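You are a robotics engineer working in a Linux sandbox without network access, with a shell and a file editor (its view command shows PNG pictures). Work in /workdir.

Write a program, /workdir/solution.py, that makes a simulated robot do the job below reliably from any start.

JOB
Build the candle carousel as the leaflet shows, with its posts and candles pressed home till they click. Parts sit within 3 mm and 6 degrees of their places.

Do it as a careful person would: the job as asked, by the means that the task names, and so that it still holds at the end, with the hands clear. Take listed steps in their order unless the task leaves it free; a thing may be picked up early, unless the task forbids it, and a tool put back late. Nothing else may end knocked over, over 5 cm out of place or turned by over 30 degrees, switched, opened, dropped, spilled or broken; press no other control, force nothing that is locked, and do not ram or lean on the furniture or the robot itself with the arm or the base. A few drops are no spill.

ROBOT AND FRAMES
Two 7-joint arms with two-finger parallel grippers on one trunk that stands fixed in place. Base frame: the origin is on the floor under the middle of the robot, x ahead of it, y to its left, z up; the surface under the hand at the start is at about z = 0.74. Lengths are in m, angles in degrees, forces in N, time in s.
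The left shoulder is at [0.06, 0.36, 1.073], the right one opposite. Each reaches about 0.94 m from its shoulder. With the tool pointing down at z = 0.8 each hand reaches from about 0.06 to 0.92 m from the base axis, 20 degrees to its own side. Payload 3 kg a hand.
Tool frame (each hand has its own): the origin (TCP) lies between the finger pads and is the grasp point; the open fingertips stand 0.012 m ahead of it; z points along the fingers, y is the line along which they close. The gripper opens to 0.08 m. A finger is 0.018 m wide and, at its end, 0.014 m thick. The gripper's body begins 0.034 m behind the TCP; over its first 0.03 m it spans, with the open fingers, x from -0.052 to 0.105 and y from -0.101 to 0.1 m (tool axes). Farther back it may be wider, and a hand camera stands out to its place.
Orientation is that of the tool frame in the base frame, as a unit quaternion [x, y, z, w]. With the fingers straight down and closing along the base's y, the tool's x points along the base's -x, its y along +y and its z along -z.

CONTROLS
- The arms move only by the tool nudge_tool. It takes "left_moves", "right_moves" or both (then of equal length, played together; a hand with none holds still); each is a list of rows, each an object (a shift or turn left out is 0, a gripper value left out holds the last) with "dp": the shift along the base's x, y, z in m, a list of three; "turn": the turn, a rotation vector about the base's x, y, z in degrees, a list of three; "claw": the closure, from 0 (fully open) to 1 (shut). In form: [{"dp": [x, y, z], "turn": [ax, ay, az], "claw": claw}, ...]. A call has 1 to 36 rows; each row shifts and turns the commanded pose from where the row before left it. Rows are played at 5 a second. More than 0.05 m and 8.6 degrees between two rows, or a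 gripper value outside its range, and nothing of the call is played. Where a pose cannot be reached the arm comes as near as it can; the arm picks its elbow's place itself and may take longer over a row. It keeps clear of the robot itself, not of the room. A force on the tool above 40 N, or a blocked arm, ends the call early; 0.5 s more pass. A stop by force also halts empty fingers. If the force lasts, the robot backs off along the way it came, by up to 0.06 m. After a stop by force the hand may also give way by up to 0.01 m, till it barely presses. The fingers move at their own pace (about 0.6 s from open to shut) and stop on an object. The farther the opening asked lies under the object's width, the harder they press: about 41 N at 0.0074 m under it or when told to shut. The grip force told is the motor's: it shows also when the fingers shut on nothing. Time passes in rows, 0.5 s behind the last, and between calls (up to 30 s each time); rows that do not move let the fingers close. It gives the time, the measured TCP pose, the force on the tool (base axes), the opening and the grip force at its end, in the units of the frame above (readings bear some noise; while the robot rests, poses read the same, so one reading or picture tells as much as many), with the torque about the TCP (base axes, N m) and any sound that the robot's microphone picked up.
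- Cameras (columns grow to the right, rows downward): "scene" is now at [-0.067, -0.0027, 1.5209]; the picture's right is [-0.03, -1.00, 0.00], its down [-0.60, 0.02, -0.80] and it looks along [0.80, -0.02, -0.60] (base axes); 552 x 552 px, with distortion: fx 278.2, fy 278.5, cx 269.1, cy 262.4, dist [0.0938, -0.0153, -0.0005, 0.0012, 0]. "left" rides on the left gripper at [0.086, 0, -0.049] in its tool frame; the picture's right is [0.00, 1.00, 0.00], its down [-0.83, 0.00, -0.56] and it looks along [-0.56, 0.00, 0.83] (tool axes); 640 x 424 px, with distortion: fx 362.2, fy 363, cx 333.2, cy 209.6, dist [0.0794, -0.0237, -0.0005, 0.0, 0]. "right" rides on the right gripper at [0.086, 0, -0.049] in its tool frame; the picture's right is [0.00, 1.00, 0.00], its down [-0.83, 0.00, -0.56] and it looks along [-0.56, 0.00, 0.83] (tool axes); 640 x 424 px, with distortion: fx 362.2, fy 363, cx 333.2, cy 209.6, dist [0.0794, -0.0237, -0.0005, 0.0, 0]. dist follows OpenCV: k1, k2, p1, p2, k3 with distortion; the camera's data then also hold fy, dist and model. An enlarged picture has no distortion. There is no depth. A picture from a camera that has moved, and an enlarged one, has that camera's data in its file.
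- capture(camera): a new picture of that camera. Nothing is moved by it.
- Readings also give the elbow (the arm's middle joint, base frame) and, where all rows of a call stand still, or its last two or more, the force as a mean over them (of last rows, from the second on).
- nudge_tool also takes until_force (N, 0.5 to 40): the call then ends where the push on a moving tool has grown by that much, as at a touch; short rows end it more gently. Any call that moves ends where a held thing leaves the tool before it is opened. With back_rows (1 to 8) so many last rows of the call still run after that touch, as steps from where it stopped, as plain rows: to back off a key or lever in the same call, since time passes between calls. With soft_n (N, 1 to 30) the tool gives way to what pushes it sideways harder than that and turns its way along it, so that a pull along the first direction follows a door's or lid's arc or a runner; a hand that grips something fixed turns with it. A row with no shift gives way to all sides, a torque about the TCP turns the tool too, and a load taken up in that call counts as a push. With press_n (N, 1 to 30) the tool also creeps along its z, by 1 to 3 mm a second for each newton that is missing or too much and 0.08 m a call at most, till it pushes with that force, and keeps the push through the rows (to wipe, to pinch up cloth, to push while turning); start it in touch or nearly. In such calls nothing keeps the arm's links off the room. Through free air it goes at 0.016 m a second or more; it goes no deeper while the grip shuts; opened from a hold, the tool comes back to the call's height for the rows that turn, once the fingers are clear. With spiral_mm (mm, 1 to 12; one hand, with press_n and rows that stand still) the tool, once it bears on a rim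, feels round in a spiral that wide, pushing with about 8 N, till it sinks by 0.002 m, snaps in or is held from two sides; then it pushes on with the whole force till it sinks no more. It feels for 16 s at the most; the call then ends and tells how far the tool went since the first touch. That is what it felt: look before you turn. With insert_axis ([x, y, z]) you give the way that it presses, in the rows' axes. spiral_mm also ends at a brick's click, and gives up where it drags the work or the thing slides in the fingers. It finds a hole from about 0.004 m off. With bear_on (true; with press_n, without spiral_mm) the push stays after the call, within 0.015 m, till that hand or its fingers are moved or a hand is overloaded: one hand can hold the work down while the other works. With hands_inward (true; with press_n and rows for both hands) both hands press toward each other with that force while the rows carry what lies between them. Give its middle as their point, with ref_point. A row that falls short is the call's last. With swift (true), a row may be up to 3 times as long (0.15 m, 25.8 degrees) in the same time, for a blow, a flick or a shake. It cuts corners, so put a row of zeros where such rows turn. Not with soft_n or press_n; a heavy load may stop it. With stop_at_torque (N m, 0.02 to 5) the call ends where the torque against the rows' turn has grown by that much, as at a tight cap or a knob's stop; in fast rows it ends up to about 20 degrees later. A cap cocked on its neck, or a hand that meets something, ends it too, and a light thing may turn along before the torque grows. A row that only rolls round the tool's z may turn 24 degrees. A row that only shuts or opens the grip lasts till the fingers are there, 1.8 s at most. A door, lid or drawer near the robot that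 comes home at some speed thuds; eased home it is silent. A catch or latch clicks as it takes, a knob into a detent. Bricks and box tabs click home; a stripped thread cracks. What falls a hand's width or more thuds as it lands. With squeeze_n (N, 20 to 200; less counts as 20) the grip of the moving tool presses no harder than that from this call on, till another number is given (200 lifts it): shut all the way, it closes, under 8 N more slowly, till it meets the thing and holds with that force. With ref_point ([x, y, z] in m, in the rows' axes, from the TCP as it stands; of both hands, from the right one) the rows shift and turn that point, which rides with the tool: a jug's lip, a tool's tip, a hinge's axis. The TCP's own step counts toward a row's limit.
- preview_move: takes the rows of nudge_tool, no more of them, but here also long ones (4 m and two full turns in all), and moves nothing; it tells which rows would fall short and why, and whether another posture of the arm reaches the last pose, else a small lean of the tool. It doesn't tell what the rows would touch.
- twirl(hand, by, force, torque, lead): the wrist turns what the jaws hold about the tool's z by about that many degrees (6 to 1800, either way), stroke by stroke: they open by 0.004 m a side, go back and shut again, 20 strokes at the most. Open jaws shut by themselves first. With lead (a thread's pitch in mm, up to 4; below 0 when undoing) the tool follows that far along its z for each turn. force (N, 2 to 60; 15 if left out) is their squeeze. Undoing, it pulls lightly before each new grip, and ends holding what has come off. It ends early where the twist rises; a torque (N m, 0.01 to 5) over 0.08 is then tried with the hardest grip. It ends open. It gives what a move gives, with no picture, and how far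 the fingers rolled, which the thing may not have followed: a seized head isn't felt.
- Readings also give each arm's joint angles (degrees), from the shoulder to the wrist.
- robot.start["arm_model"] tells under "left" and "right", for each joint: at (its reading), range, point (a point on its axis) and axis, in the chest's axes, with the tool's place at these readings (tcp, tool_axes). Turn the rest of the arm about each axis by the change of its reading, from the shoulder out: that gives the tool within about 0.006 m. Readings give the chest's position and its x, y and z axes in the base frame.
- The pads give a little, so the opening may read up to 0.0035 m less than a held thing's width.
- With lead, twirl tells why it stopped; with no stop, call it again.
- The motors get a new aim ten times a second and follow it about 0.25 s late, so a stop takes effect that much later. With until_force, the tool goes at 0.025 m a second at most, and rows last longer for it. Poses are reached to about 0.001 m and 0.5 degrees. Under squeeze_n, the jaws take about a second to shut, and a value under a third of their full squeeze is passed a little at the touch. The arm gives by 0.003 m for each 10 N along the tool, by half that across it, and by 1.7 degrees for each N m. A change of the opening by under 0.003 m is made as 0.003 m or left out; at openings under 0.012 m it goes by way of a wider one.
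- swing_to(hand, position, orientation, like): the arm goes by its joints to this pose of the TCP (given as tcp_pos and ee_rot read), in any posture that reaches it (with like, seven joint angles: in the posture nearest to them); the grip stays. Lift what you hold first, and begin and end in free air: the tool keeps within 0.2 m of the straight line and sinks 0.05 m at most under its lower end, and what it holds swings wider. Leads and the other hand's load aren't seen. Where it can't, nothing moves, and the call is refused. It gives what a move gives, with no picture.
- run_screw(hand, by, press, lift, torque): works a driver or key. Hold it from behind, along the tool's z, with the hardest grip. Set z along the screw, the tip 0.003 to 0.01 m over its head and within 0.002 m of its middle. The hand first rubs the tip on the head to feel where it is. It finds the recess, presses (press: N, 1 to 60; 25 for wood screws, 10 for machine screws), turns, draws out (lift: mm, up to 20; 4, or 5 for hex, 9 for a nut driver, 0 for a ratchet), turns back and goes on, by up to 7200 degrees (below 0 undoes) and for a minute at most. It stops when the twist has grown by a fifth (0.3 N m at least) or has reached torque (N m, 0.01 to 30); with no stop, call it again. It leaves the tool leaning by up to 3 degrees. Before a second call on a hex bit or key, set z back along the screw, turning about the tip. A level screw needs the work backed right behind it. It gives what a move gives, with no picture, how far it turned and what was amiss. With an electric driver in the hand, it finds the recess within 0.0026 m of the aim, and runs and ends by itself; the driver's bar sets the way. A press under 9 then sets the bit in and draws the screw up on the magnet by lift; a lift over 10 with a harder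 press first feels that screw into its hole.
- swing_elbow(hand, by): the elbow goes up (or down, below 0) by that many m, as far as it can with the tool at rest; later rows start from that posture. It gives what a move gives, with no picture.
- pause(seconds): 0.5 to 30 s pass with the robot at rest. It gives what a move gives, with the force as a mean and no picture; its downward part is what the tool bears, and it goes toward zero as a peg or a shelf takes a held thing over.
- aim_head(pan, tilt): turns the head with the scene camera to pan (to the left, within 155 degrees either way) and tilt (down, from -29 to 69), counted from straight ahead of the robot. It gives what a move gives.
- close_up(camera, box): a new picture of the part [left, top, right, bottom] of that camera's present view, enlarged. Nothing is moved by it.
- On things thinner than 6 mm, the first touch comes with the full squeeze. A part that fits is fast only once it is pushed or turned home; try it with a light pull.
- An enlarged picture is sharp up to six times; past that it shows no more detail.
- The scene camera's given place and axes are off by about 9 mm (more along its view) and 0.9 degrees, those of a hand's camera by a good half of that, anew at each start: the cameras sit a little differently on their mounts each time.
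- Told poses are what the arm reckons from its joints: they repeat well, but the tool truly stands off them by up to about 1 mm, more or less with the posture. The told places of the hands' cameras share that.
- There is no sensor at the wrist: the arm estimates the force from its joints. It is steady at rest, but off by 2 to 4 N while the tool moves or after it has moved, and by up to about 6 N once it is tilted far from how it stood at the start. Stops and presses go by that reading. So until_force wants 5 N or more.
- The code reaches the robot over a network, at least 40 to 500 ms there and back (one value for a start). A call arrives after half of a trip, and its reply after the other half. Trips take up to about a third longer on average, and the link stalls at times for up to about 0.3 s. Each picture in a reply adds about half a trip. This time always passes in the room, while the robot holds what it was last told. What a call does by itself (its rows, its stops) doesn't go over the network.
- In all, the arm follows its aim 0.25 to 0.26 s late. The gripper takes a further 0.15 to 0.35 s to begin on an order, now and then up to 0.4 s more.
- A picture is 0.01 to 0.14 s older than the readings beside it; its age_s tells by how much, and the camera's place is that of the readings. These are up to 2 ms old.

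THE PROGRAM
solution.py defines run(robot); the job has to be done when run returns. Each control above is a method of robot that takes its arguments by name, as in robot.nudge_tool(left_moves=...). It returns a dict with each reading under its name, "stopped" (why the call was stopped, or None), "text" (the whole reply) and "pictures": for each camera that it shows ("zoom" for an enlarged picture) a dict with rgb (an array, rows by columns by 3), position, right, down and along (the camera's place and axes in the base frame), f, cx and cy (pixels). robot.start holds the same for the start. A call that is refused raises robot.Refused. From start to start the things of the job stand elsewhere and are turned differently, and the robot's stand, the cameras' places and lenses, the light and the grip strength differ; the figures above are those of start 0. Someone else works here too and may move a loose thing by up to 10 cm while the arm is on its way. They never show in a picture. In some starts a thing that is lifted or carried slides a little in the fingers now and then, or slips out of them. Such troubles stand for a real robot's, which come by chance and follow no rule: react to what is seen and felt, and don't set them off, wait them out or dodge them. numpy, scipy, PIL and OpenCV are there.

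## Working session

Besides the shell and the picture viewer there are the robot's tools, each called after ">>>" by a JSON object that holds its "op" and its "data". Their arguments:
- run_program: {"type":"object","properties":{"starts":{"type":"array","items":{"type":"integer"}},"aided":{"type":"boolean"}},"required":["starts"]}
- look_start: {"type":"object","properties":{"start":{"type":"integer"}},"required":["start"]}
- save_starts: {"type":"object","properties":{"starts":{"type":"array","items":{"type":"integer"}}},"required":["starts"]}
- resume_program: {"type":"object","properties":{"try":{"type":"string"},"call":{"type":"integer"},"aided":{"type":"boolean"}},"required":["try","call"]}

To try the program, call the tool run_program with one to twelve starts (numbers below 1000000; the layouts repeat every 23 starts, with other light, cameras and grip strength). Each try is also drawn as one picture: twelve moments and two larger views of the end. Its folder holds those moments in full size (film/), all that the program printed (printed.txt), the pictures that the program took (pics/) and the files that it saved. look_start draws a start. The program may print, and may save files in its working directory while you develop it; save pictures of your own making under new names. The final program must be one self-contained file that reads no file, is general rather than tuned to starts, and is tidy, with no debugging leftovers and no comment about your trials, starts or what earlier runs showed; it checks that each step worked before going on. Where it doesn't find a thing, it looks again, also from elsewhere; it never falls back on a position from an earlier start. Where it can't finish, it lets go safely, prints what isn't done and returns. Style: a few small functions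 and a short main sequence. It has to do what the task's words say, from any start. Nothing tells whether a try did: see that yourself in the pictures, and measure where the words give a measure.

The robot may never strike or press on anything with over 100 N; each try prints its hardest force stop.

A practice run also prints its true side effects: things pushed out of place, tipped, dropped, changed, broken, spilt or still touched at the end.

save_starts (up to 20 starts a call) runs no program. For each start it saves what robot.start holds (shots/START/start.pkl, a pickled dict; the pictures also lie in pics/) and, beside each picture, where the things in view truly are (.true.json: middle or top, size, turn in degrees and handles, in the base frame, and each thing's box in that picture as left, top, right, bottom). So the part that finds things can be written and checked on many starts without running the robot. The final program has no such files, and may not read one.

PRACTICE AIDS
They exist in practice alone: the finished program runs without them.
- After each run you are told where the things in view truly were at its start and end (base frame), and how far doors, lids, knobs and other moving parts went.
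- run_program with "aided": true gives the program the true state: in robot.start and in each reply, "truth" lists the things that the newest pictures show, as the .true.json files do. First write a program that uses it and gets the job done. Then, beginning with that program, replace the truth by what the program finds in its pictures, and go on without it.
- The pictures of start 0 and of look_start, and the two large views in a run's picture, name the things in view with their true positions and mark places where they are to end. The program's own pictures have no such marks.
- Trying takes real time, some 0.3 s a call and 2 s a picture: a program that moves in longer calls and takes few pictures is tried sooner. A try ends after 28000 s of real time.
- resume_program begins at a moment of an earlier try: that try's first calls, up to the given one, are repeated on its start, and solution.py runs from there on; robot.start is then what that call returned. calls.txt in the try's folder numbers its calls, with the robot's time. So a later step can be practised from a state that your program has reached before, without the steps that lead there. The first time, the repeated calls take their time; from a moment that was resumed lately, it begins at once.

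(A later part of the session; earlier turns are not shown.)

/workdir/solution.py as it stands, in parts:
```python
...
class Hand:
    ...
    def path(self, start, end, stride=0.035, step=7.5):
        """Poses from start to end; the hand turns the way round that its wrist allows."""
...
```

>>> {"op": "run_program", "data": {"starts": [35,36,37,38,39,40,41,42,43,44,45,161], "aided": false}}

```text
start 35: the program ran to its end; ended at 1294 s after 717 calls; force stops 0; side effects: none; picture: runs/042_start35/film.png
truly, at the start (base frame, m): carousel base middle [0.748, 0.017, 0.758], turned 89.0 degrees; carousel turntable middle [0.778, 0.209, 0.761], turned -3.0 degrees; wooden snowman middle [0.615, 0.39, 0.773], turned -90.0 degrees; wooden fir middle [0.635, 0.306, 0.773], turned 103.0 degrees; wooden fir middle [0.68, 0.242, 0.773], turned 114.0 degrees; top cross middle [0.753, 0.35, 0.758], turned 111.0 degrees; brass spindle middle [0.628, 0.192, 0.821], turned -90.0 degrees; vane wheel middle [0.811, -0.217, 0.769], turned -85.0 degrees; turned post middle [0.865, 0.38, 0.804], turned -90.0 degrees; turned post middle [0.865, 0.32, 0.804], turned -90.0 degrees; turned post middle [0.865, 0.26, 0.804], turned -90.0 degrees; turned post middle [0.865, 0.2, 0.804], turned -90.0 degrees; slim candle middle [0.615, -0.17, 0.781], turned -90.0 degrees; slim candle middle [0.615, -0.23, 0.781], turned -90.0 degrees; slim candle middle [0.615, -0.29, 0.781], turned -90.0 degrees; slim candle middle [0.615, -0.35, 0.781], turned -90.0 degrees
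truly, at the end (base frame, m): carousel base middle [0.659, 0.006, 0.758], turned 92.0 degrees; carousel turntable middle [0.659, 0.006, 0.779], turned -73.0 degrees; wooden snowman middle [0.666, 0.036, 0.797], turned -176.0 degrees; wooden fir middle [0.63, -0.003, 0.797], turned 179.0 degrees; wooden fir middle [0.682, -0.015, 0.797], turned 176.0 degrees; top cross middle [0.659, 0.005, 0.877], turned 92.0 degrees; brass spindle middle [0.659, 0.005, 0.851], turned -103.0 degrees; vane wheel middle [0.659, 0.005, 0.931], turned -58.0 degrees; turned post middle [0.614, -0.042, 0.819], turned -129.0 degrees; turned post middle [0.707, -0.039, 0.819], turned -102.0 degrees; turned post middle [0.705, 0.054, 0.819], turned -18.0 degrees; turned post middle [0.611, 0.051, 0.819], turned 164.0 degrees; slim candle middle [0.745, 0.008, 0.798], turned 34.0 degrees; slim candle middle [0.657, 0.092, 0.798], turned -120.0 degrees; slim candle middle [0.662, -0.08, 0.798], turned -101.0 degrees; slim candle middle [0.573, 0.003, 0.798], turned 169.0 degrees
Setback: the left hand was stopped on its way.
The carousel is built.

start 36: the program ran to its end; ended at 1089 s after 525 calls; force stops 0; side effects: none; picture: runs/042_start36/film.png
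truly, at the start (base frame, m): carousel base middle [0.749, -0.037, 0.758], turned -98.0 degrees; carousel turntable middle [0.665, 0.158, 0.761], turned -90.0 degrees; wooden snowman middle [0.602, 0.282, 0.773], turned -122.0 degrees; wooden fir middle [0.755, 0.192, 0.773], turned -123.0 degrees; wooden fir middle [0.576, 0.085, 0.767], turned -165.0 degrees; top cross middle [0.709, 0.329, 0.758], turned 162.0 degrees; brass spindle middle [0.578, 0.142, 0.821], turned -90.0 degrees; vane wheel middle [0.713, -0.362, 0.769], turned 176.0 degrees; turned post middle [0.815, 0.33, 0.804], turned -90.0 degrees; turned post middle [0.815, 0.27, 0.804], turned -90.0 degrees; turned post middle [0.815, 0.21, 0.804], turned -90.0 degrees; turned post middle [0.815, 0.15, 0.804], turned -90.0 degrees; slim candle middle [0.558, -0.22, 0.781], turned -93.0 degrees; slim candle middle [0.556, -0.28, 0.781], turned -93.0 degrees; slim candle middle [0.553, -0.34, 0.781], turned -93.0 degrees; slim candle middle [0.55, -0.4, 0.781], turned -93.0 degrees
truly, at the end (base frame, m): carousel base middle [0.611, -0.049, 0.758], turned -97.0 degrees; carousel turntable middle [0.611, -0.049, 0.779], turned -65.0 degrees; wooden snowman middle [0.613, -0.018, 0.797], turned 158.0 degrees; wooden fir middle [0.636, -0.067, 0.797], turned -173.0 degrees; wooden fir middle [0.582, -0.063, 0.797], turned 86.0 degrees; top cross middle [0.611, -0.048, 0.877], turned 173.0 degrees; vane wheel middle [0.611, -0.049, 0.931], turned -142.0 degrees; turned post middle [0.652, -0.101, 0.819], turned -82.0 degrees; turned post middle [0.559, -0.09, 0.819], turned 173.0 degrees; turned post middle [0.663, -0.008, 0.819], turned -112.0 degrees; turned post middle [0.57, 0.003, 0.819],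 turned 140.0 degrees; slim candle middle [0.621, 0.037, 0.798], turned -146.0 degrees; slim candle middle [0.6, -0.134, 0.798], turned -131.0 degrees; slim candle middle [0.696, -0.059, 0.798], turned -40.0 degrees; slim candle middle [0.525, -0.038, 0.798], turned 157.0 degrees
The carousel is built.

start 37: the program ran to its end; ended at 952 s after 535 calls; force stops 0; side effects: none; picture: runs/042_start37/film.png
truly, at the start (base frame, m): carousel base middle [0.682, -0.04, 0.758], turned -86.0 degrees; carousel turntable middle [0.624, 0.176, 0.761], turned -83.0 degrees; wooden snowman middle [0.709, 0.175, 0.773], turned -37.0 degrees; wooden fir middle [0.521, 0.292, 0.773], turned -95.0 degrees; wooden fir middle [0.522, 0.199, 0.773], turned -161.0 degrees; top cross middle [0.623, 0.325, 0.758], turned 76.0 degrees; brass spindle middle [0.522, 0.155, 0.821], turned -95.0 degrees; vane wheel middle [0.645, -0.373, 0.769], turned -88.0 degrees; turned post middle [0.774, 0.322, 0.804], turned -95.0 degrees; turned post middle [0.769, 0.263, 0.804], turned -95.0 degrees; turned post middle [0.764, 0.203, 0.804], turned -95.0 degrees; turned post middle [0.759, 0.143, 0.804], turned -95.0 degrees; slim candle middle [0.506, -0.223, 0.781], turned -91.0 degrees; slim candle middle [0.504, -0.283, 0.781], turned -91.0 degrees; slim candle middle [0.503, -0.343, 0.781], turned -91.0 degrees; slim candle middle [0.501, -0.403, 0.781], turned -91.0 degrees
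truly, at the end (base frame, m): carousel base middle [0.6, -0.042, 0.758], turned -86.0 degrees; carousel turntable middle [0.6, -0.042, 0.779], turned -43.0 degrees; wooden snowman middle [0.591, -0.013, 0.797], turned 86.0 degrees; wooden fir middle [0.63, -0.049, 0.797], turned -77.0 degrees; wooden fir middle [0.579, -0.065, 0.797], turned 23.0 degrees; top cross middle [0.601, -0.042, 0.877], turned 4.0 degrees; vane wheel middle [0.601, -0.042, 0.931], turned -56.0 degrees; turned post middle [0.649, -0.086, 0.819], turned -75.0 degrees; turned post middle [0.556, -0.092, 0.819], turned -151.0 degrees; turned post middle [0.55, 0.002, 0.819], turned -90.0 degrees; turned post middle [0.644, 0.007, 0.819], turned -90.0 degrees; slim candle middle [0.514, -0.048, 0.798], turned 2.0 degrees; slim candle middle [0.594, 0.044, 0.798], turned -120.0 degrees; slim candle middle [0.605, -0.128, 0.798], turned -101.0 degrees; slim candle middle [0.686, -0.037, 0.798], turned -30.0 degrees
The carousel is built.

start 38: the program ran to its end; ended at 1073 s after 617 calls; force stops 0; side effects: none; picture: runs/042_start38/film.png
truly, at the start (base frame, m): carousel base middle [0.687, 0.033, 0.758], turned 0.0 degrees; carousel turntable middle [0.679, 0.22, 0.761], turned -84.0 degrees; wooden snowman middle [0.564, 0.289, 0.773], turned -119.0 degrees; wooden fir middle [0.543, 0.372, 0.773], turned -52.0 degrees; wooden fir middle [0.518, 0.096, 0.75], turned -14.0 degrees; top cross middle [0.67, 0.362, 0.758], turned 97.0 degrees; brass spindle middle [0.531, 0.192, 0.821], turned -89.0 degrees; vane wheel middle [0.647, -0.267, 0.769], turned 78.0 degrees; turned post middle [0.766, 0.383, 0.804], turned -89.0 degrees; turned post middle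 [0.767, 0.323, 0.804], turned -89.0 degrees; turned post middle [0.767, 0.263, 0.804], turned -89.0 degrees; turned post middle [0.768, 0.203, 0.804], turned -89.0 degrees; slim candle middle [0.499, -0.172, 0.781], turned -85.0 degrees; slim candle middle [0.503, -0.232, 0.781], turned -85.0 degrees; slim candle middle [0.508, -0.291, 0.781], turned -85.0 degrees; slim candle middle [0.513, -0.351, 0.781], turned -85.0 degrees
truly, at the end (base frame, m): carousel base middle [0.601, 0.028, 0.758], turned 0.0 degrees; carousel turntable middle [0.601, 0.028, 0.779], turned -150.0 degrees; wooden snowman middle [0.586, 0.055, 0.797], turned 151.0 degrees; wooden fir middle [0.632, 0.028, 0.797], turned 160.0 degrees; wooden fir middle [0.586, 0.002, 0.797], turned -139.0 degrees; top cross middle [0.602, 0.028, 0.877], turned 90.0 degrees; brass spindle middle [0.602, 0.029, 0.851], turned -90.0 degrees; vane wheel middle [0.602, 0.029, 0.931], turned 120.0 degrees; turned post middle [0.554, -0.019, 0.819], turned -164.0 degrees; turned post middle [0.554, 0.075, 0.819], turned -93.0 degrees; turned post middle [0.648, 0.074, 0.819], turned -91.0 degrees; slim candle middle [0.687, 0.027, 0.798], turned -147.0 degrees; slim candle middle [0.601, 0.114, 0.798], turned -102.0 degrees; slim candle middle [0.601, -0.058, 0.798], turned -130.0 degrees; slim candle middle [0.515, 0.028, 0.798], turned 154.0 degrees
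The carousel is built.

start 39: the program ran to its end; ended at 1004 s after 561 calls; force stops 0; side effects: none; picture: runs/042_start39/film.png
truly, at the start (base frame, m): carousel base middle [0.699, -0.107, 0.758], turned -89.0 degrees; carousel turntable middle [0.676, 0.095, 0.761], turned -23.0 degrees; wooden snowman middle [0.523, 0.232, 0.773], turned -2.0 degrees; wooden fir middle [0.57, 0.06, 0.773], turned 118.0 degrees; wooden fir middle [0.522, 0.146, 0.773], turned 17.0 degrees; top cross middle [0.633, 0.288, 0.758], turned -141.0 degrees; brass spindle middle [0.528, 0.092, 0.821], turned -90.0 degrees; vane wheel middle [0.686, -0.389, 0.769], turned -92.0 degrees; turned post middle [0.765, 0.28, 0.804], turned -90.0 degrees; turned post middle [0.765, 0.22, 0.804], turned -90.0 degrees; turned post middle [0.765, 0.16, 0.804], turned -90.0 degrees; turned post middle [0.765, 0.1, 0.804], turned -90.0 degrees; slim candle middle [0.515, -0.277, 0.781], turned -92.0 degrees; slim candle middle [0.512, -0.337, 0.781], turned -92.0 degrees; slim candle middle [0.51, -0.397, 0.781], turned -92.0 degrees; slim candle middle [0.508, -0.457, 0.781], turned -92.0 degrees
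truly, at the end (base frame, m): carousel base middle [0.601, -0.106, 0.758], turned -88.0 degrees; carousel turntable middle [0.601, -0.106, 0.779], turned -92.0 degrees; wooden snowman middle [0.618, -0.08, 0.797], turned -107.0 degrees; wooden fir middle [0.571, -0.105, 0.797], turned 103.0 degrees; wooden fir middle [0.616, -0.134, 0.797], turned 90.0 degrees; top cross middle [0.602, -0.106, 0.877], turned 92.0 degrees; vane wheel middle [0.601, -0.107, 0.931], turned -58.0 degrees; turned post middle [0.649, -0.152, 0.819], turned -89.0 degrees; turned post middle [0.556, -0.154, 0.819], turned -149.0 degrees; turned post middle [0.647, -0.058, 0.819], turned -152.0 degrees; turned post middle [0.553, -0.061, 0.819], turned 170.0 degrees; slim candle middle [0.515, -0.109, 0.798], turned -32.0 degrees; slim candle middle [0.599, -0.02, 0.798], turned -122.0 degrees; slim candle middle [0.604, -0.192, 0.798], turned -92.0 degrees
The carousel is built.

start 40: the program ran to its end; ended at 858 s after 500 calls; force stops 0; side effects: none; picture: runs/042_start40/film.png
truly, at the start (base frame, m): carousel base middle [0.714, 0.009, 0.758], turned -87.0 degrees; carousel turntable middle [0.732, 0.191, 0.761], turned -76.0 degrees; wooden snowman middle [0.586, 0.382, 0.773], turned -180.0 degrees; wooden fir middle [0.627, 0.184, 0.773], turned -81.0 degrees; wooden fir middle [0.577, 0.235, 0.773], turned -22.0 degrees; top cross middle [0.71, 0.362, 0.758], turned -40.0 degrees; brass spindle middle [0.578, 0.192, 0.821], turned -90.0 degrees; vane wheel middle [0.731, -0.299, 0.769], turned -88.0 degrees; turned post middle [0.815, 0.38, 0.804], turned -90.0 degrees; turned post middle [0.815, 0.32, 0.804], turned -90.0 degrees; turned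 post middle [0.815, 0.26, 0.804], turned -90.0 degrees; turned post middle [0.815, 0.2, 0.804], turned -90.0 degrees; slim candle middle [0.553, -0.199, 0.781], turned -88.0 degrees; slim candle middle [0.555, -0.259, 0.781], turned -88.0 degrees; slim candle middle [0.556, -0.319, 0.781], turned -88.0 degrees; slim candle middle [0.558, -0.379, 0.781], turned -88.0 degrees
truly, at the end (base frame, m): carousel base middle [0.61, 0.01, 0.758], turned -88.0 degrees; carousel turntable middle [0.61, 0.01, 0.779], turned -148.0 degrees; wooden snowman middle [0.594, 0.036, 0.797], turned 137.0 degrees; wooden fir middle [0.641, 0.011, 0.797], turned -20.0 degrees; wooden fir middle [0.595, -0.017, 0.797], turned 175.0 degrees; top cross middle [0.61, 0.009, 0.877], turned -88.0 degrees; vane wheel middle [0.61, 0.009, 0.931], turned -88.0 degrees; turned post middle [0.561, 0.054, 0.819], turned -26.0 degrees; turned post middle [0.565, -0.039, 0.819], turned -162.0 degrees; turned post middle [0.659, -0.035, 0.819], turned -72.0 degrees; turned post middle [0.654, 0.058, 0.819], turned 166.0 degrees; slim candle middle [0.696, 0.013, 0.798], turned 152.0 degrees; slim candle middle [0.606, 0.096, 0.798], turned -99.0 degrees; slim candle middle [0.614, -0.076, 0.798], turned -117.0 degrees; slim candle middle [0.524, 0.006, 0.798], turned 153.0 degrees
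The carousel is built.

start 41: the program ran to its end; ended at 1598 s after 808 calls; force stops 0; side effects: none; picture: runs/042_start41/film.png
truly, at the start (base frame, m): carousel base middle [0.688, -0.026, 0.758], turned -91.0 degrees; carousel turntable middle [0.676, 0.155, 0.761], turned -90.0 degrees; wooden snowman middle [0.752, 0.178, 0.773], turned -97.0 degrees; wooden fir middle [0.576, 0.275, 0.773], turned -90.0 degrees; wooden fir middle [0.576, 0.213, 0.773], turned -90.0 degrees; top cross middle [0.689, 0.331, 0.758], turned 54.0 degrees; brass spindle middle [0.588, 0.139, 0.821], turned -90.0 degrees; vane wheel middle [0.683, -0.328, 0.769], turned -96.0 degrees; turned post middle [0.826, 0.327, 0.804], turned -90.0 degrees; turned post middle [0.826, 0.267, 0.804], turned -90.0 degrees; turned post middle [0.826, 0.207, 0.804], turned -90.0 degrees; turned post middle [0.826, 0.147, 0.804], turned -90.0 degrees; slim candle middle [0.555, -0.204, 0.781], turned -93.0 degrees; slim candle middle [0.552, -0.264, 0.781], turned -93.0 degrees; slim candle middle [0.55, -0.324, 0.781], turned -93.0 degrees; slim candle middle [0.547, -0.384, 0.781], turned -93.0 degrees
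truly, at the end (base frame, m): carousel base middle [0.61, -0.028, 0.758], turned -90.0 degrees; carousel turntable middle [0.61, -0.028, 0.779], turned -31.0 degrees; wooden snowman middle [0.594, -0.054, 0.797], turned 143.0 degrees; wooden fir middle [0.641, -0.028, 0.797], turned -45.0 degrees; wooden fir middle [0.596, 0.0, 0.797], turned -74.0 degrees; top cross middle [0.61, -0.028, 0.877], turned 0.0 degrees; brass spindle middle [0.611, -0.028, 0.851], turned -99.0 degrees; vane wheel middle [0.611, -0.028, 0.931], turned -29.0 degrees; turned post middle [0.563, 0.019, 0.819], turned 165.0 degrees; turned post middle [0.563, -0.075, 0.819], turned -165.0 degrees; turned post middle [0.657, -0.074, 0.819], turned -75.0 degrees; turned post middle [0.657, 0.019, 0.819], turned 164.0 degrees; slim candle middle [0.61, 0.058, 0.798], turned -124.0 degrees; slim candle middle [0.61, -0.114, 0.798], turned -124.0 degrees; slim candle middle [0.696, -0.028, 0.798], turned -34.0 degrees; slim candle middle [0.524, -0.028, 0.798], turned 146.0 degrees
Setback: the left hand was stopped on its way.
Setback: no hand can bring a spindle to its seat.
Setback: no hand can bring a spindle to its seat.
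Setback: the spindle is not where it was.
The carousel is built.

start 42: the program ran to its end; ended at 956 s after 587 calls; force stops 0; side effects: none; picture: runs/042_start42/film.png
truly, at the start (base frame, m): carousel base middle [0.658, 0.111, 0.758], turned -88.0 degrees; carousel turntable middle [0.675, 0.283, 0.761], turned 180.0 degrees; wooden snowman middle [0.515, 0.49, 0.773], turned -90.0 degrees; wooden fir middle [0.515, 0.428, 0.773], turned -90.0 degrees; wooden fir middle [0.571, 0.359, 0.773], turned 91.0 degrees; top cross middle [0.62, 0.47, 0.758], turned 120.0 degrees; brass spindle middle [0.528, 0.292, 0.821], turned -90.0 degrees; vane wheel middle [0.672, -0.2, 0.769], turned 135.0 degrees; turned post middle [0.765, 0.48, 0.804], turned -90.0 degrees; turned post middle [0.765, 0.42, 0.804], turned -90.0 degrees; turned post middle [0.765, 0.36, 0.804], turned -90.0 degrees; turned post middle [0.765, 0.3, 0.804], turned -90.0 degrees; slim candle middle [0.515, -0.07, 0.781], turned -90.0 degrees; slim candle middle [0.515, -0.13, 0.781], turned -90.0 degrees; slim candle middle [0.515, -0.19, 0.781], turned -90.0 degrees; slim candle middle [0.515, -0.25, 0.781], turned -90.0 degrees
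truly, at the end (base frame, m): carousel base middle [0.6, 0.11, 0.758], turned -88.0 degrees; carousel turntable middle [0.601, 0.11, 0.779], turned 105.0 degrees; wooden snowman middle [0.593, 0.08, 0.797], turned 151.0 degrees; wooden fir middle [0.63, 0.118, 0.797], turned -43.0 degrees; wooden fir middle [0.579, 0.131, 0.797], turned 17.0 degrees; top cross middle [0.601, 0.11, 0.877], turned 92.0 degrees; vane wheel middle [0.6, 0.11, 0.931], turned -163.0 degrees; turned post middle [0.555, 0.062, 0.819], turned -148.0 degrees; turned post middle [0.649, 0.065, 0.819], turned -103.0 degrees; turned post middle [0.552, 0.155, 0.819], turned -133.0 degrees; turned post middle [0.646, 0.158, 0.819], turned -103.0 degrees; slim candle middle [0.686, 0.113, 0.798], turned -133.0 degrees; slim candle middle [0.514, 0.107, 0.798], turned 137.0 degrees; slim candle middle [0.598, 0.196, 0.798], turned -76.0 degrees; slim candle middle [0.603, 0.024, 0.798], turned -133.0 degrees
The carousel is built.

start 43: the program ran to its end; ended at 926 s after 556 calls; force stops 0; side effects: none; picture: runs/042_start43/film.png
truly, at the start (base frame, m): carousel base middle [0.646, 0.014, 0.758], turned -87.0 degrees; carousel turntable middle [0.615, 0.208, 0.761], turned -90.0 degrees; wooden snowman middle [0.515, 0.39, 0.773], turned -90.0 degrees; wooden fir middle [0.71, 0.193, 0.773], turned -164.0 degrees; wooden fir middle [0.524, 0.324, 0.773], turned 178.0 degrees; top cross middle [0.64, 0.35, 0.758], turned -90.0 degrees; brass spindle middle [0.528, 0.192, 0.821], turned -90.0 degrees; vane wheel middle [0.66, -0.237, 0.769], turned 14.0 degrees; turned post middle [0.765, 0.38, 0.804], turned -90.0 degrees; turned post middle [0.765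, 0.32, 0.804], turned -90.0 degrees; turned post middle [0.765, 0.26, 0.804], turned -90.0 degrees; turned post middle [0.765, 0.2, 0.804], turned -90.0 degrees; slim candle middle [0.495, -0.189, 0.781], turned -87.0 degrees; slim candle middle [0.498, -0.248, 0.781], turned -87.0 degrees; slim candle middle [0.501, -0.308, 0.781], turned -87.0 degrees; slim candle middle [0.504, -0.368, 0.781], turned -87.0 degrees
truly, at the end (base frame, m): carousel base middle [0.601, 0.015, 0.758], turned -87.0 degrees; carousel turntable middle [0.6, 0.015, 0.779], turned -44.0 degrees; wooden snowman middle [0.592, 0.044, 0.797], turned -164.0 degrees; wooden fir middle [0.63, 0.007, 0.797], turned 137.0 degrees; wooden fir middle [0.579, -0.008, 0.797], turned 73.0 degrees; top cross middle [0.601, 0.015, 0.877], turned -87.0 degrees; vane wheel middle [0.6, 0.015, 0.931], turned 47.0 degrees; turned post middle [0.556, -0.034, 0.819], turned -132.0 degrees; turned post middle [0.649, -0.03, 0.819], turned -162.0 degrees; turned post middle [0.552, 0.059, 0.819], turned -89.0 degrees; turned post middle [0.645, 0.063, 0.819], turned -90.0 degrees; slim candle middle [0.686, 0.019, 0.798], turned -162.0 degrees; slim candle middle [0.597, 0.101, 0.798], turned -116.0 degrees; slim candle middle [0.604, -0.071, 0.798], turned -98.0 degrees; slim candle middle [0.515, 0.011, 0.798], turned 154.0 degrees
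The carousel is built.

start 44: the program ran to its end; ended at 1013 s after 593 calls; force stops 0; side effects: none; picture: runs/042_start44/film.png
truly, at the start (base frame, m): carousel base middle [0.715, 0.024, 0.758], turned -3.0 degrees; carousel turntable middle [0.715, 0.208, 0.761], turned -90.0 degrees; wooden snowman middle [0.797, 0.214, 0.773], turned 116.0 degrees; wooden fir middle [0.615, 0.387, 0.773], turned 102.0 degrees; wooden fir middle [0.626, 0.231, 0.773], turned -2.0 degrees; top cross middle [0.761, 0.353, 0.758], turned 52.0 degrees; brass spindle middle [0.628, 0.192, 0.821], turned -90.0 degrees; vane wheel middle [0.762, -0.294, 0.769], turned -103.0 degrees; turned post middle [0.865, 0.38, 0.804], turned -90.0 degrees; turned post middle [0.865, 0.32, 0.804], turned -90.0 degrees; turned post middle [0.865, 0.26, 0.804], turned -90.0 degrees; turned post middle [0.865, 0.2, 0.804], turned -90.0 degrees; slim candle middle [0.609, -0.163, 0.781], turned -89.0 degrees; slim candle middle [0.611, -0.223, 0.781], turned -89.0 degrees; slim candle middle [0.612, -0.283, 0.781], turned -89.0 degrees; slim candle middle [0.614, -0.343, 0.781], turned -89.0 degrees
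truly, at the end (base frame, m): carousel base middle [0.659, 0.028, 0.758], turned 0.0 degrees; carousel turntable middle [0.659, 0.028, 0.779], turned -3.0 degrees; wooden snowman middle [0.686, 0.042, 0.797], turned -51.0 degrees; wooden fir middle [0.657, -0.003, 0.797], turned 40.0 degrees; wooden fir middle [0.632, 0.045, 0.797], turned -95.0 degrees; top cross middle [0.658, 0.028, 0.877], turned 0.0 degrees; brass spindle middle [0.658, 0.028, 0.851], turned -121.0 degrees; vane wheel middle [0.658, 0.029, 0.931], turned -27.0 degrees; turned post middle [0.612, -0.018, 0.819], turned -163.0 degrees; turned post middle [0.705, -0.019, 0.819], turned -162.0 degrees; turned post middle [0.612, 0.075, 0.819], turned -177.0 degrees; turned post middle [0.706, 0.074, 0.819], turned 178.0 degrees; slim candle middle [0.745, 0.028, 0.798], turned 166.0 degrees; slim candle middle [0.659, 0.114, 0.798], turned -104.0 degrees; slim candle middle [0.658, -0.058, 0.798], turned -102.0 degrees; slim candle middle [0.573, 0.029, 0.798], turned 168.0 degrees
Setback: the left hand was stopped on its way.
The carousel is built.

start 45: the program ran to its end; ended at 1603 s after 756 calls; force stops 0; side effects: none; picture: runs/042_start45/film.png
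truly, at the start (base frame, m): carousel base middle [0.732, -0.025, 0.758], turned -176.0 degrees; carousel turntable middle [0.615, 0.158, 0.761], turned -90.0 degrees; wooden snowman middle [0.595, 0.232, 0.773], turned 16.0 degrees; wooden fir middle [0.522, 0.041, 0.75], turned -171.0 degrees; wooden fir middle [0.714, 0.211, 0.773], turned 125.0 degrees; top cross middle [0.627, 0.343, 0.758], turned 139.0 degrees; brass spindle middle [0.528, 0.142, 0.821], turned -90.0 degrees; vane wheel middle [0.691, -0.308, 0.769], turned -2.0 degrees; turned post middle [0.765, 0.33, 0.804], turned -90.0 degrees; turned post middle [0.765, 0.27, 0.804], turned -90.0 degrees; turned post middle [0.765, 0.21, 0.804], turned -90.0 degrees; turned post middle [0.765, 0.15, 0.804], turned -90.0 degrees; slim candle middle [0.505, -0.232, 0.781], turned -90.0 degrees; slim candle middle [0.505, -0.292, 0.781], turned -90.0 degrees; slim candle middle [0.505, -0.352, 0.781], turned -90.0 degrees; slim candle middle [0.506, -0.412, 0.781], turned -90.0 degrees
truly, at the end (base frame, m): carousel base middle [0.6, -0.053, 0.758], turned -172.0 degrees; carousel turntable middle [0.601, -0.053, 0.779], turned -54.0 degrees; wooden snowman middle [0.597, -0.023, 0.797], turned -68.0 degrees; wooden fir middle [0.576, -0.071, 0.797], turned 141.0 degrees; wooden fir middle [0.629, -0.066, 0.797], turned 102.0 degrees; top cross middle [0.601, -0.053, 0.877], turned 8.0 degrees; brass spindle middle [0.6, -0.054, 0.851], turned -82.0 degrees; vane wheel middle [0.6, -0.054, 0.931], turned 53.0 degrees; turned post middle [0.653, -0.093, 0.819], turned -82.0 degrees; turned post middle [0.561, -0.106, 0.819], turned -157.0 degrees; turned post middle [0.547, -0.013, 0.819], turned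 -100.0 degrees; turned post middle [0.64, 0.0, 0.819], turned -85.0 degrees; slim candle middle [0.515, -0.065, 0.798], turned -6.0 degrees; slim candle middle [0.588, 0.032, 0.798], turned -115.0 degrees; slim candle middle [0.685, -0.041, 0.798], turned -26.0 degrees; slim candle middle [0.612, -0.138, 0.798], turned -121.0 degrees
Setback: the left hand was stopped on its way.
Setback: the right hand was stopped on its way.
Setback: the right hand was stopped on its way.
The carousel is built.

start 161: the program ran to its end; ended at 911 s after 531 calls; force stops 0; side effects: none; picture: runs/042_start161/film.png
truly, at the start (base frame, m): carousel base middle [0.657, 0.024, 0.758], turned 178.0 degrees; carousel turntable middle [0.665, 0.208, 0.761], turned -90.0 degrees; wooden snowman middle [0.565, 0.39, 0.773], turned -90.0 degrees; wooden fir middle [0.755, 0.207, 0.773], turned 174.0 degrees; wooden fir middle [0.599, 0.311, 0.773], turned 51.0 degrees; top cross middle [0.69, 0.35, 0.758], turned -90.0 degrees; brass spindle middle [0.578, 0.192, 0.821], turned -90.0 degrees; vane wheel middle [0.763, -0.315, 0.769], turned 12.0 degrees; turned post middle [0.815, 0.38, 0.804], turned -90.0 degrees; turned post middle [0.815, 0.32, 0.804], turned -90.0 degrees; turned post middle [0.815, 0.26, 0.804], turned -90.0 degrees; turned post middle [0.815, 0.2, 0.804], turned -90.0 degrees; slim candle middle [0.565, -0.17, 0.781], turned -90.0 degrees; slim candle middle [0.565, -0.23, 0.781], turned -90.0 degrees; slim candle middle [0.565, -0.29, 0.781], turned -90.0 degrees; slim candle middle [0.565, -0.35, 0.781], turned -90.0 degrees
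truly, at the end (base frame, m): carousel base middle [0.609, 0.025, 0.758], turned 178.0 degrees; carousel turntable middle [0.61, 0.025, 0.779], turned -32.0 degrees; wooden snowman middle [0.641, 0.023, 0.797], turned -91.0 degrees; wooden fir middle [0.595, 0.051, 0.797], turned 82.0 degrees; wooden fir middle [0.593, -0.002, 0.797], turned -26.0 degrees; top cross middle [0.61, 0.024, 0.877], turned -92.0 degrees; brass spindle middle [0.61, 0.025, 0.851], turned -137.0 degrees; vane wheel middle [0.609, 0.025, 0.931], turned 13.0 degrees; turned post middle [0.564, 0.073, 0.819], turned -167.0 degrees; turned post middle [0.561, -0.02, 0.819], turned -167.0 degrees; turned post middle [0.654, -0.024, 0.819], turned -167.0 degrees; turned post middle [0.658, 0.07, 0.819], turned 161.0 degrees; slim candle middle [0.695, 0.022, 0.798], turned -170.0 degrees; slim candle middle [0.612, 0.111, 0.798], turned -137.0 degrees; slim candle middle [0.606, -0.061, 0.798], turned -125.0 degrees; slim candle middle [0.523, 0.028, 0.798], turned 144.0 degrees
The carousel is built.
```

```bash
cd /workdir; cmp solution.py solution_clean_v7.py && cmp solution.py runs/042_start45/solution.py && echo "solution.py is the tried version"; python - <<'EOF'
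import cv2,numpy as np,glob,os
ims=[]
for s in (35,36,37,38,39,40,41,42,43,44,45,161):
    fs=sorted(glob.glob(f'runs/042_start{s}/pics/*.png'),key=lambda f:int(os.path.basename(f).split('_')[0]))
    if not fs: print(s,'no pics'); continue
    im=cv2.imread(fs[-2])[::-1,::-1].copy()
    im=cv2.resize(im,None,fx=0.8,fy=0.8,interpolation=cv2.INTER_AREA)
    cv2.putText(im,f'{s} {os.path.basename(fs[-2])}',(4,18),0,.6,(0,255,255),2); ims.append(im)
cv2.imwrite('/tmp/end.png',np.vstack([np.hstack(ims[i:i+3]) for i in range(0,len(ims),3)]))
EOF
```

```text
solution.py is the tried version
```

View /tmp/end.png

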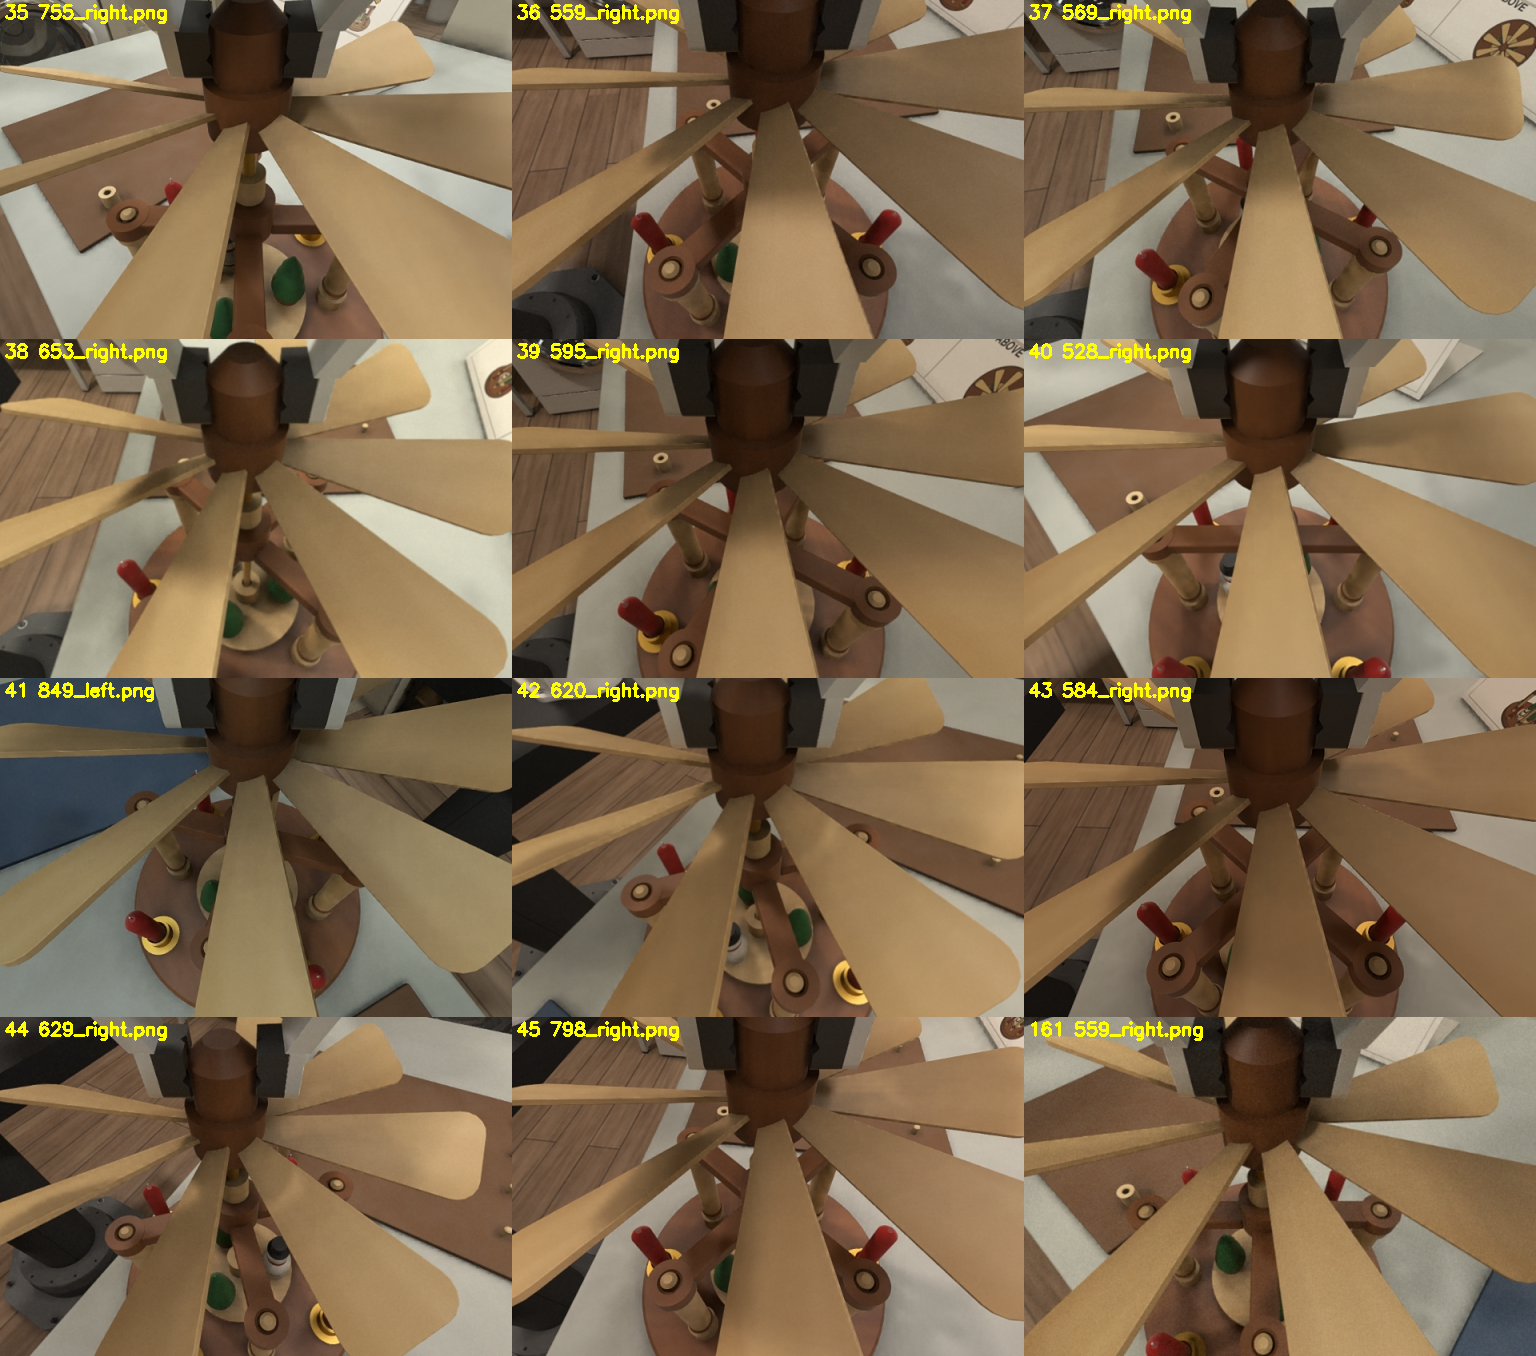

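```bash
cd /workdir; cmp solution.py solution_clean_v7.py && echo same; wc -l solution.py; ls runs | tail -15; for s in 35 38 41 44 45; do echo "== $s"; cat runs/042_start$s/printed.txt; ls runs/042_start$s; ls runs/042_start$s/pics | grep png | tr '\n' ' '; echo; done
```

```text
same
1454 solution.py
041_start15
041_start17
041_start22
042_start161
042_start35
042_start36
042_start37
042_start38
042_start39
042_start40
042_start41
042_start42
042_start43
042_start44
042_start45
== 35
Setback: the left hand was stopped on its way.
The carousel is built.
calls.txt
film
film.png
pics
printed.txt
solution.py
000_left.png 000_right.png 000_scene.png 010_left.png 020_right.png 031_left.png 034_left.png 038_left.png 041_left.png 045_left.png 048_left.png 052_left.png 062_right.png 065_right.png 069_right.png 072_right.png 076_right.png 079_right.png 083_right.png 093_left.png 097_left.png 107_right.png 111_right.png 122_left.png 134_left.png 142_left.png 150_left.png 154_left.png 160_left.png 168_left.png 176_left.png 179_left.png 186_left.png 194_left.png 201_left.png 205_left.png 208_left.png 214_left.png 222_left.png 229_left.png 233_left.png 236_left.png 242_left.png 247_left.png 252_left.png 260_right.png 264_right.png 275_left.png 283_left.png 289_left.png 291_right.png 299_left.png 302_left.png 320_left.png 327_left.png 330_left.png 333_left.png 348_left.png 361_left.png 365_left.png 373_right.png 377_right.png 383_right.png 393_right.png 404_left.png 411_left.png 414_left.png 417_left.png 420_left.png 424_left.png 430_left.png 433_left.png 436_left.png 452_left.png 467_left.png 471_left.png 479_right.png 483_right.png 494_left.png 503_left.png 505_right.png 512_left.png 515_left.png 522_left.png 525_left.png 528_left.png 536_left.png 540_left.png 555_left.png 562_left.png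 565_left.png 571_left.png 578_left.png 585_left.png 588_left.png 591_left.png 594_left.png 597_left.png 602_left.png 605_left.png 608_left.png 611_left.png 618_left.png 628_right.png 635_right.png 639_right.png 642_right.png 661_left.png 669_left.png 672_left.png 690_right.png 698_right.png 701_right.png 719_right.png 726_right.png 729_right.png 745_right.png 752_right.png 755_right.png 762_right.png 
== 38
The carousel is built.
calls.txt
film
film.png
pics
printed.txt
solution.py
000_left.png 000_right.png 000_scene.png 009_left.png 020_right.png 031_left.png 034_left.png 038_left.png 041_left.png 045_left.png 048_left.png 059_right.png 062_right.png 066_right.png 069_right.png 073_right.png 076_right.png 086_left.png 091_left.png 100_right.png 105_right.png 116_left.png 127_left.png 135_left.png 143_left.png 146_left.png 153_left.png 161_left.png 168_left.png 172_left.png 175_left.png 181_left.png 193_right.png 212_left.png 216_left.png 224_right.png 229_right.png 235_right.png 245_right.png 247_left.png 255_right.png 258_right.png 265_right.png 276_left.png 283_left.png 286_left.png 292_left.png 298_left.png 302_left.png 310_right.png 314_right.png 320_right.png 330_right.png 341_left.png 348_left.png 351_left.png 367_left.png 374_left.png 377_left.png 391_left.png 398_left.png 401_left.png 404_left.png 407_left.png 424_left.png 431_left.png 434_left.png 450_left.png 457_left.png 460_left.png 466_left.png 473_left.png 480_left.png 483_left.png 486_left.png 489_left.png 492_left.png 497_left.png 500_left.png 504_left.png 507_left.png 513_left.png 519_left.png 527_left.png 530_left.png 548_right.png 555_right.png 558_right.png 577_left.png 584_left.png 587_left.png 606_right.png 613_right.png 616_right.png 619_right.png 622_right.png 625_right.png 643_right.png 650_right.png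 653_right.png 659_right.png 
== 41
Setback: the left hand was stopped on its way.
Setback: no hand can bring a spindle to its seat.
Setback: no hand can bring a spindle to its seat.
Setback: the spindle is not where it was.
The carousel is built.
calls.txt
film
film.png
pics
printed.txt
solution.py
000_left.png 000_right.png 000_scene.png 011_left.png 021_right.png 032_left.png 035_left.png 039_left.png 042_left.png 046_left.png 049_left.png 060_right.png 063_right.png 067_right.png 070_right.png 074_right.png 077_right.png 088_left.png 092_left.png 102_right.png 106_right.png 117_left.png 128_left.png 136_left.png 143_left.png 147_left.png 153_left.png 161_left.png 169_left.png 172_left.png 175_left.png 182_left.png 190_left.png 197_left.png 201_left.png 207_left.png 215_left.png 222_left.png 229_left.png 231_right.png 239_left.png 242_left.png 248_left.png 256_left.png 263_left.png 267_left.png 283_left.png 291_left.png 294_left.png 309_left.png 316_left.png 319_left.png 336_left.png 343_left.png 347_left.png 363_left.png 371_left.png 374_left.png 380_left.png 386_left.png 397_left.png 401_left.png 409_right.png 413_right.png 422_left.png 426_left.png 434_right.png 439_right.png 448_left.png 452_left.png 460_right.png 464_right.png 473_left.png 477_left.png 485_right.png 489_right.png 498_left.png 502_left.png 510_right.png 514_right.png 523_left.png 527_left.png 535_right.png 539_right.png 549_left.png 553_left.png 562_right.png 566_right.png 577_left.png 582_left.png 586_left.png 594_right.png 598_right.png 607_left.png 611_left.png 619_right.png 623_right.png 630_right.png 647_left.png 651_left.png 660_right.png 664_right.png 674_left.png 681_left.png 685_left.png 688_left.png 691_left.png 694_left.png 699_left.png 702_left.png 708_left.png 718_right.png 726_right.png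 729_right.png 744_right.png 751_right.png 754_right.png 757_right.png 760_right.png 779_left.png 786_left.png 789_left.png 807_right.png 814_right.png 817_right.png 835_left.png 842_left.png 846_left.png 849_left.png 856_left.png 
== 44
Setback: the left hand was stopped on its way.
The carousel is built.
calls.txt
film
film.png
pics
printed.txt
solution.py
000_left.png 000_right.png 000_scene.png 011_left.png 021_right.png 032_left.png 035_left.png 039_left.png 042_left.png 046_left.png 049_left.png 060_right.png 063_right.png 067_right.png 070_right.png 074_right.png 077_right.png 088_left.png 092_left.png 102_right.png 106_right.png 117_left.png 128_left.png 136_left.png 148_left.png 152_left.png 161_right.png 166_right.png 178_left.png 185_left.png 189_left.png 195_left.png 203_left.png 210_left.png 214_left.png 217_left.png 223_left.png 231_left.png 238_left.png 241_left.png 248_left.png 255_left.png 263_left.png 266_left.png 269_left.png 276_left.png 281_left.png 285_left.png 294_right.png 298_right.png 309_left.png 316_left.png 319_left.png 325_left.png 329_left.png 345_left.png 353_left.png 356_left.png 371_left.png 379_left.png 382_left.png 399_left.png 406_left.png 409_left.png 415_left.png 418_left.png 434_left.png 441_left.png 444_left.png 451_left.png 457_left.png 464_left.png 467_left.png 472_left.png 475_left.png 482_left.png 488_left.png 496_left.png 499_left.png 505_left.png 508_left.png 511_left.png 528_left.png 535_left.png 539_left.png 557_right.png 565_right.png 568_right.png 571_right.png 589_right.png 597_right.png 600_right.png 615_right.png 622_right.png 625_right.png 629_right.png 635_right.png 
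== 45
Setback: the left hand was stopped on its way.
Setback: the right hand was stopped on its way.
Setback: the right hand was stopped on its way.
The carousel is built.
calls.txt
film
film.png
pics
printed.txt
solution.py
000_left.png 000_right.png 000_scene.png 011_left.png 021_right.png 032_left.png 036_left.png 039_left.png 043_left.png 047_left.png 050_left.png 054_left.png 065_right.png 068_right.png 072_right.png 076_right.png 079_right.png 083_right.png 086_right.png 096_left.png 100_left.png 110_right.png 115_right.png 121_right.png 132_right.png 144_left.png 152_left.png 155_left.png 158_left.png 165_left.png 173_left.png 180_left.png 184_left.png 190_left.png 202_right.png 220_left.png 225_left.png 233_right.png 237_right.png 255_right.png 273_left.png 277_left.png 286_right.png 290_right.png 301_left.png 310_left.png 312_right.png 325_left.png 329_left.png 338_right.png 342_right.png 352_left.png 362_left.png 373_right.png 380_right.png 383_right.png 389_right.png 400_left.png 407_left.png 410_left.png 414_left.png 417_left.png 423_left.png 430_left.png 437_left.png 441_left.png 458_left.png 465_left.png 469_left.png 484_left.png 491_left.png 494_left.png 510_left.png 517_left.png 520_left.png 523_left.png 526_left.png 542_left.png 549_left.png 552_left.png 555_left.png 561_left.png 567_left.png 575_left.png 578_left.png 581_left.png 586_left.png 592_left.png 599_left.png 606_left.png 609_left.png 624_left.png 632_left.png 635_left.png 653_right.png 668_left.png 672_left.png 680_right.png 684_right.png 690_right.png 697_right.png 701_right.png 704_right.png 707_right.png 723_right.png 737_left.png 741_left.png 750_right.png 754_right.png 760_right.png 767_right.png 770_right.png 773_right.png 788_right.png 795_right.png 798_right.png 804_right.png 
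```

```bash
cd /workdir; head -c 1500 runs/042_start35/calls.txt; echo; wc -l runs/042_start*/calls.txt; grep -n "stopped on its way" -B25 -A8 solution.py | head -120
```

```text
1 1.2 s nudge_tool
2 5.1 s nudge_tool
3 6.3 s swing_to
4 7.2 s nudge_tool
5 9.2 s nudge_tool
6 10.1 s nudge_tool
7 11.2 s nudge_tool
8 11.3 s capture
9 12.3 s nudge_tool
10 16.2 s nudge_tool
11 17.1 s swing_to
12 18.0 s nudge_tool
13 21.9 s nudge_tool
14 22.7 s nudge_tool
15 23.8 s nudge_tool
16 23.9 s capture
17 54.8 s nudge_tool
18 59.4 s nudge_tool
19 61.1 s swing_to
20 61.9 s nudge_tool
21 62.8 s nudge_tool
22 67.9 s nudge_tool
23 69.0 s nudge_tool
24 69.1 s capture
25 71.1 s nudge_tool
26 72.1 s nudge_tool
27 72.3 s capture
28 74.6 s nudge_tool
29 75.7 s nudge_tool
30 75.9 s capture
31 77.8 s nudge_tool
32 78.9 s nudge_tool
33 79.1 s capture
34 81.3 s nudge_tool
35 82.4 s nudge_tool
36 82.5 s capture
37 84.5 s nudge_tool
38 85.6 s nudge_tool
39 85.7 s capture
40 87.5 s nudge_tool
41 88.6 s nudge_tool
42 88.7 s capture
43 92.0 s nudge_tool
44 96.8 s nudge_tool
45 98.6 s swing_to
46 99.5 s nudge_tool
47 100.3 s nudge_tool
48 105.8 s nudge_tool
49 106.8 s nudge_tool
50 107.0 s capture
51 109.2 s nudge_tool
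52 110.2 s nudge_tool
53 110.4 s capture
54 112.7 s nudge_tool
55 113.8 s nudge_tool
56 113.9 s capture
57 116.0 s nudge_tool
58 117.0 s nudge_tool
59 117.2 s capture
60 119.3 s nudge_tool
61 120.4 s nudge_tool
62 120.6 s capture
63 122.5 s nudge_tool
64 123.6 s nudge_tool
65 123.8 s capture
66 125.5 s nudge_tool
67 126.6 s nudge_tool
68 126.7 s capture
69 130.1 s nudge_tool
70 135.2 s nudge_tool
71 136.9 s swing_to
72 137.8 s nudge_tool
73 142.4 s nudge_tool
74 144.0 s n
   531 runs/042_start161/calls.txt
   717 runs/042_start35/calls.txt
   525 runs/042_start36/calls.txt
   535 runs/042_start37/calls.txt
   617 runs/042_start38/calls.txt
   561 runs/042_start39/calls.txt
   500 runs/042_start40/calls.txt
   808 runs/042_start41/calls.txt
   587 runs/042_start42/calls.txt
   556 runs/042_start43/calls.txt
   593 runs/042_start44/calls.txt
   756 runs/042_start45/calls.txt
  7286 total
697-                for share in np.linspace(0, 1, rows + 1)]
698-
699-    def can_follow(self, stops):
700-        """Whether the robot's preview finds every pose on the way through these stops in reach."""
701-        poses = [self.pose]
702-        for stop in stops:
703-            poses += self.path(poses[-1], stop, stride=0.25, step=30)[1:]
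704-        with suppress(self.robot.Refused):
705-            return "fall short" not in self.robot.preview_move(**{f"{self.name}_moves": rows_along(poses)})["text"]
706-        return False
707-
708-    def move(self, target, stride=0.035, **options):
709-        return self.play(rows_along(self.path(self.pose, target, stride)), **options)
710-
711-    def lower(self, target):
712-        """Goes slowly to target, or till it touches something."""
713-        self.move(target, stride=3 * MM, until_force=7)
714-
715-    def go(self, target, **options):
716-        """Moves through free air, and makes sure that the hand got there."""
717-        for _ in range(3):
718-            stopped = not self.move(target, **options)
719-            if apart(self.pose, target) < 3 * MM and lean(self.pose, target) < 2:
720-                return
721-            if stopped:
722:                raise Trouble(f"the {self.name} hand was stopped on its way")
723-        raise OutOfReach(f"the {self.name} hand does not reach its aim")
724-
725-    def park(self):
726-        """Goes up and aside, where the other arm has no business, and untwists the shoulder."""
727-        self.move(at_height(self.pose, max(self.pose[2, 3], 1.08)))
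728-        self.move(self.rest)
729-        with suppress(self.robot.Refused):
730-            self.read(self.robot.swing_to(hand=self.name, position=self.rest[:3, 3].tolist(),
```

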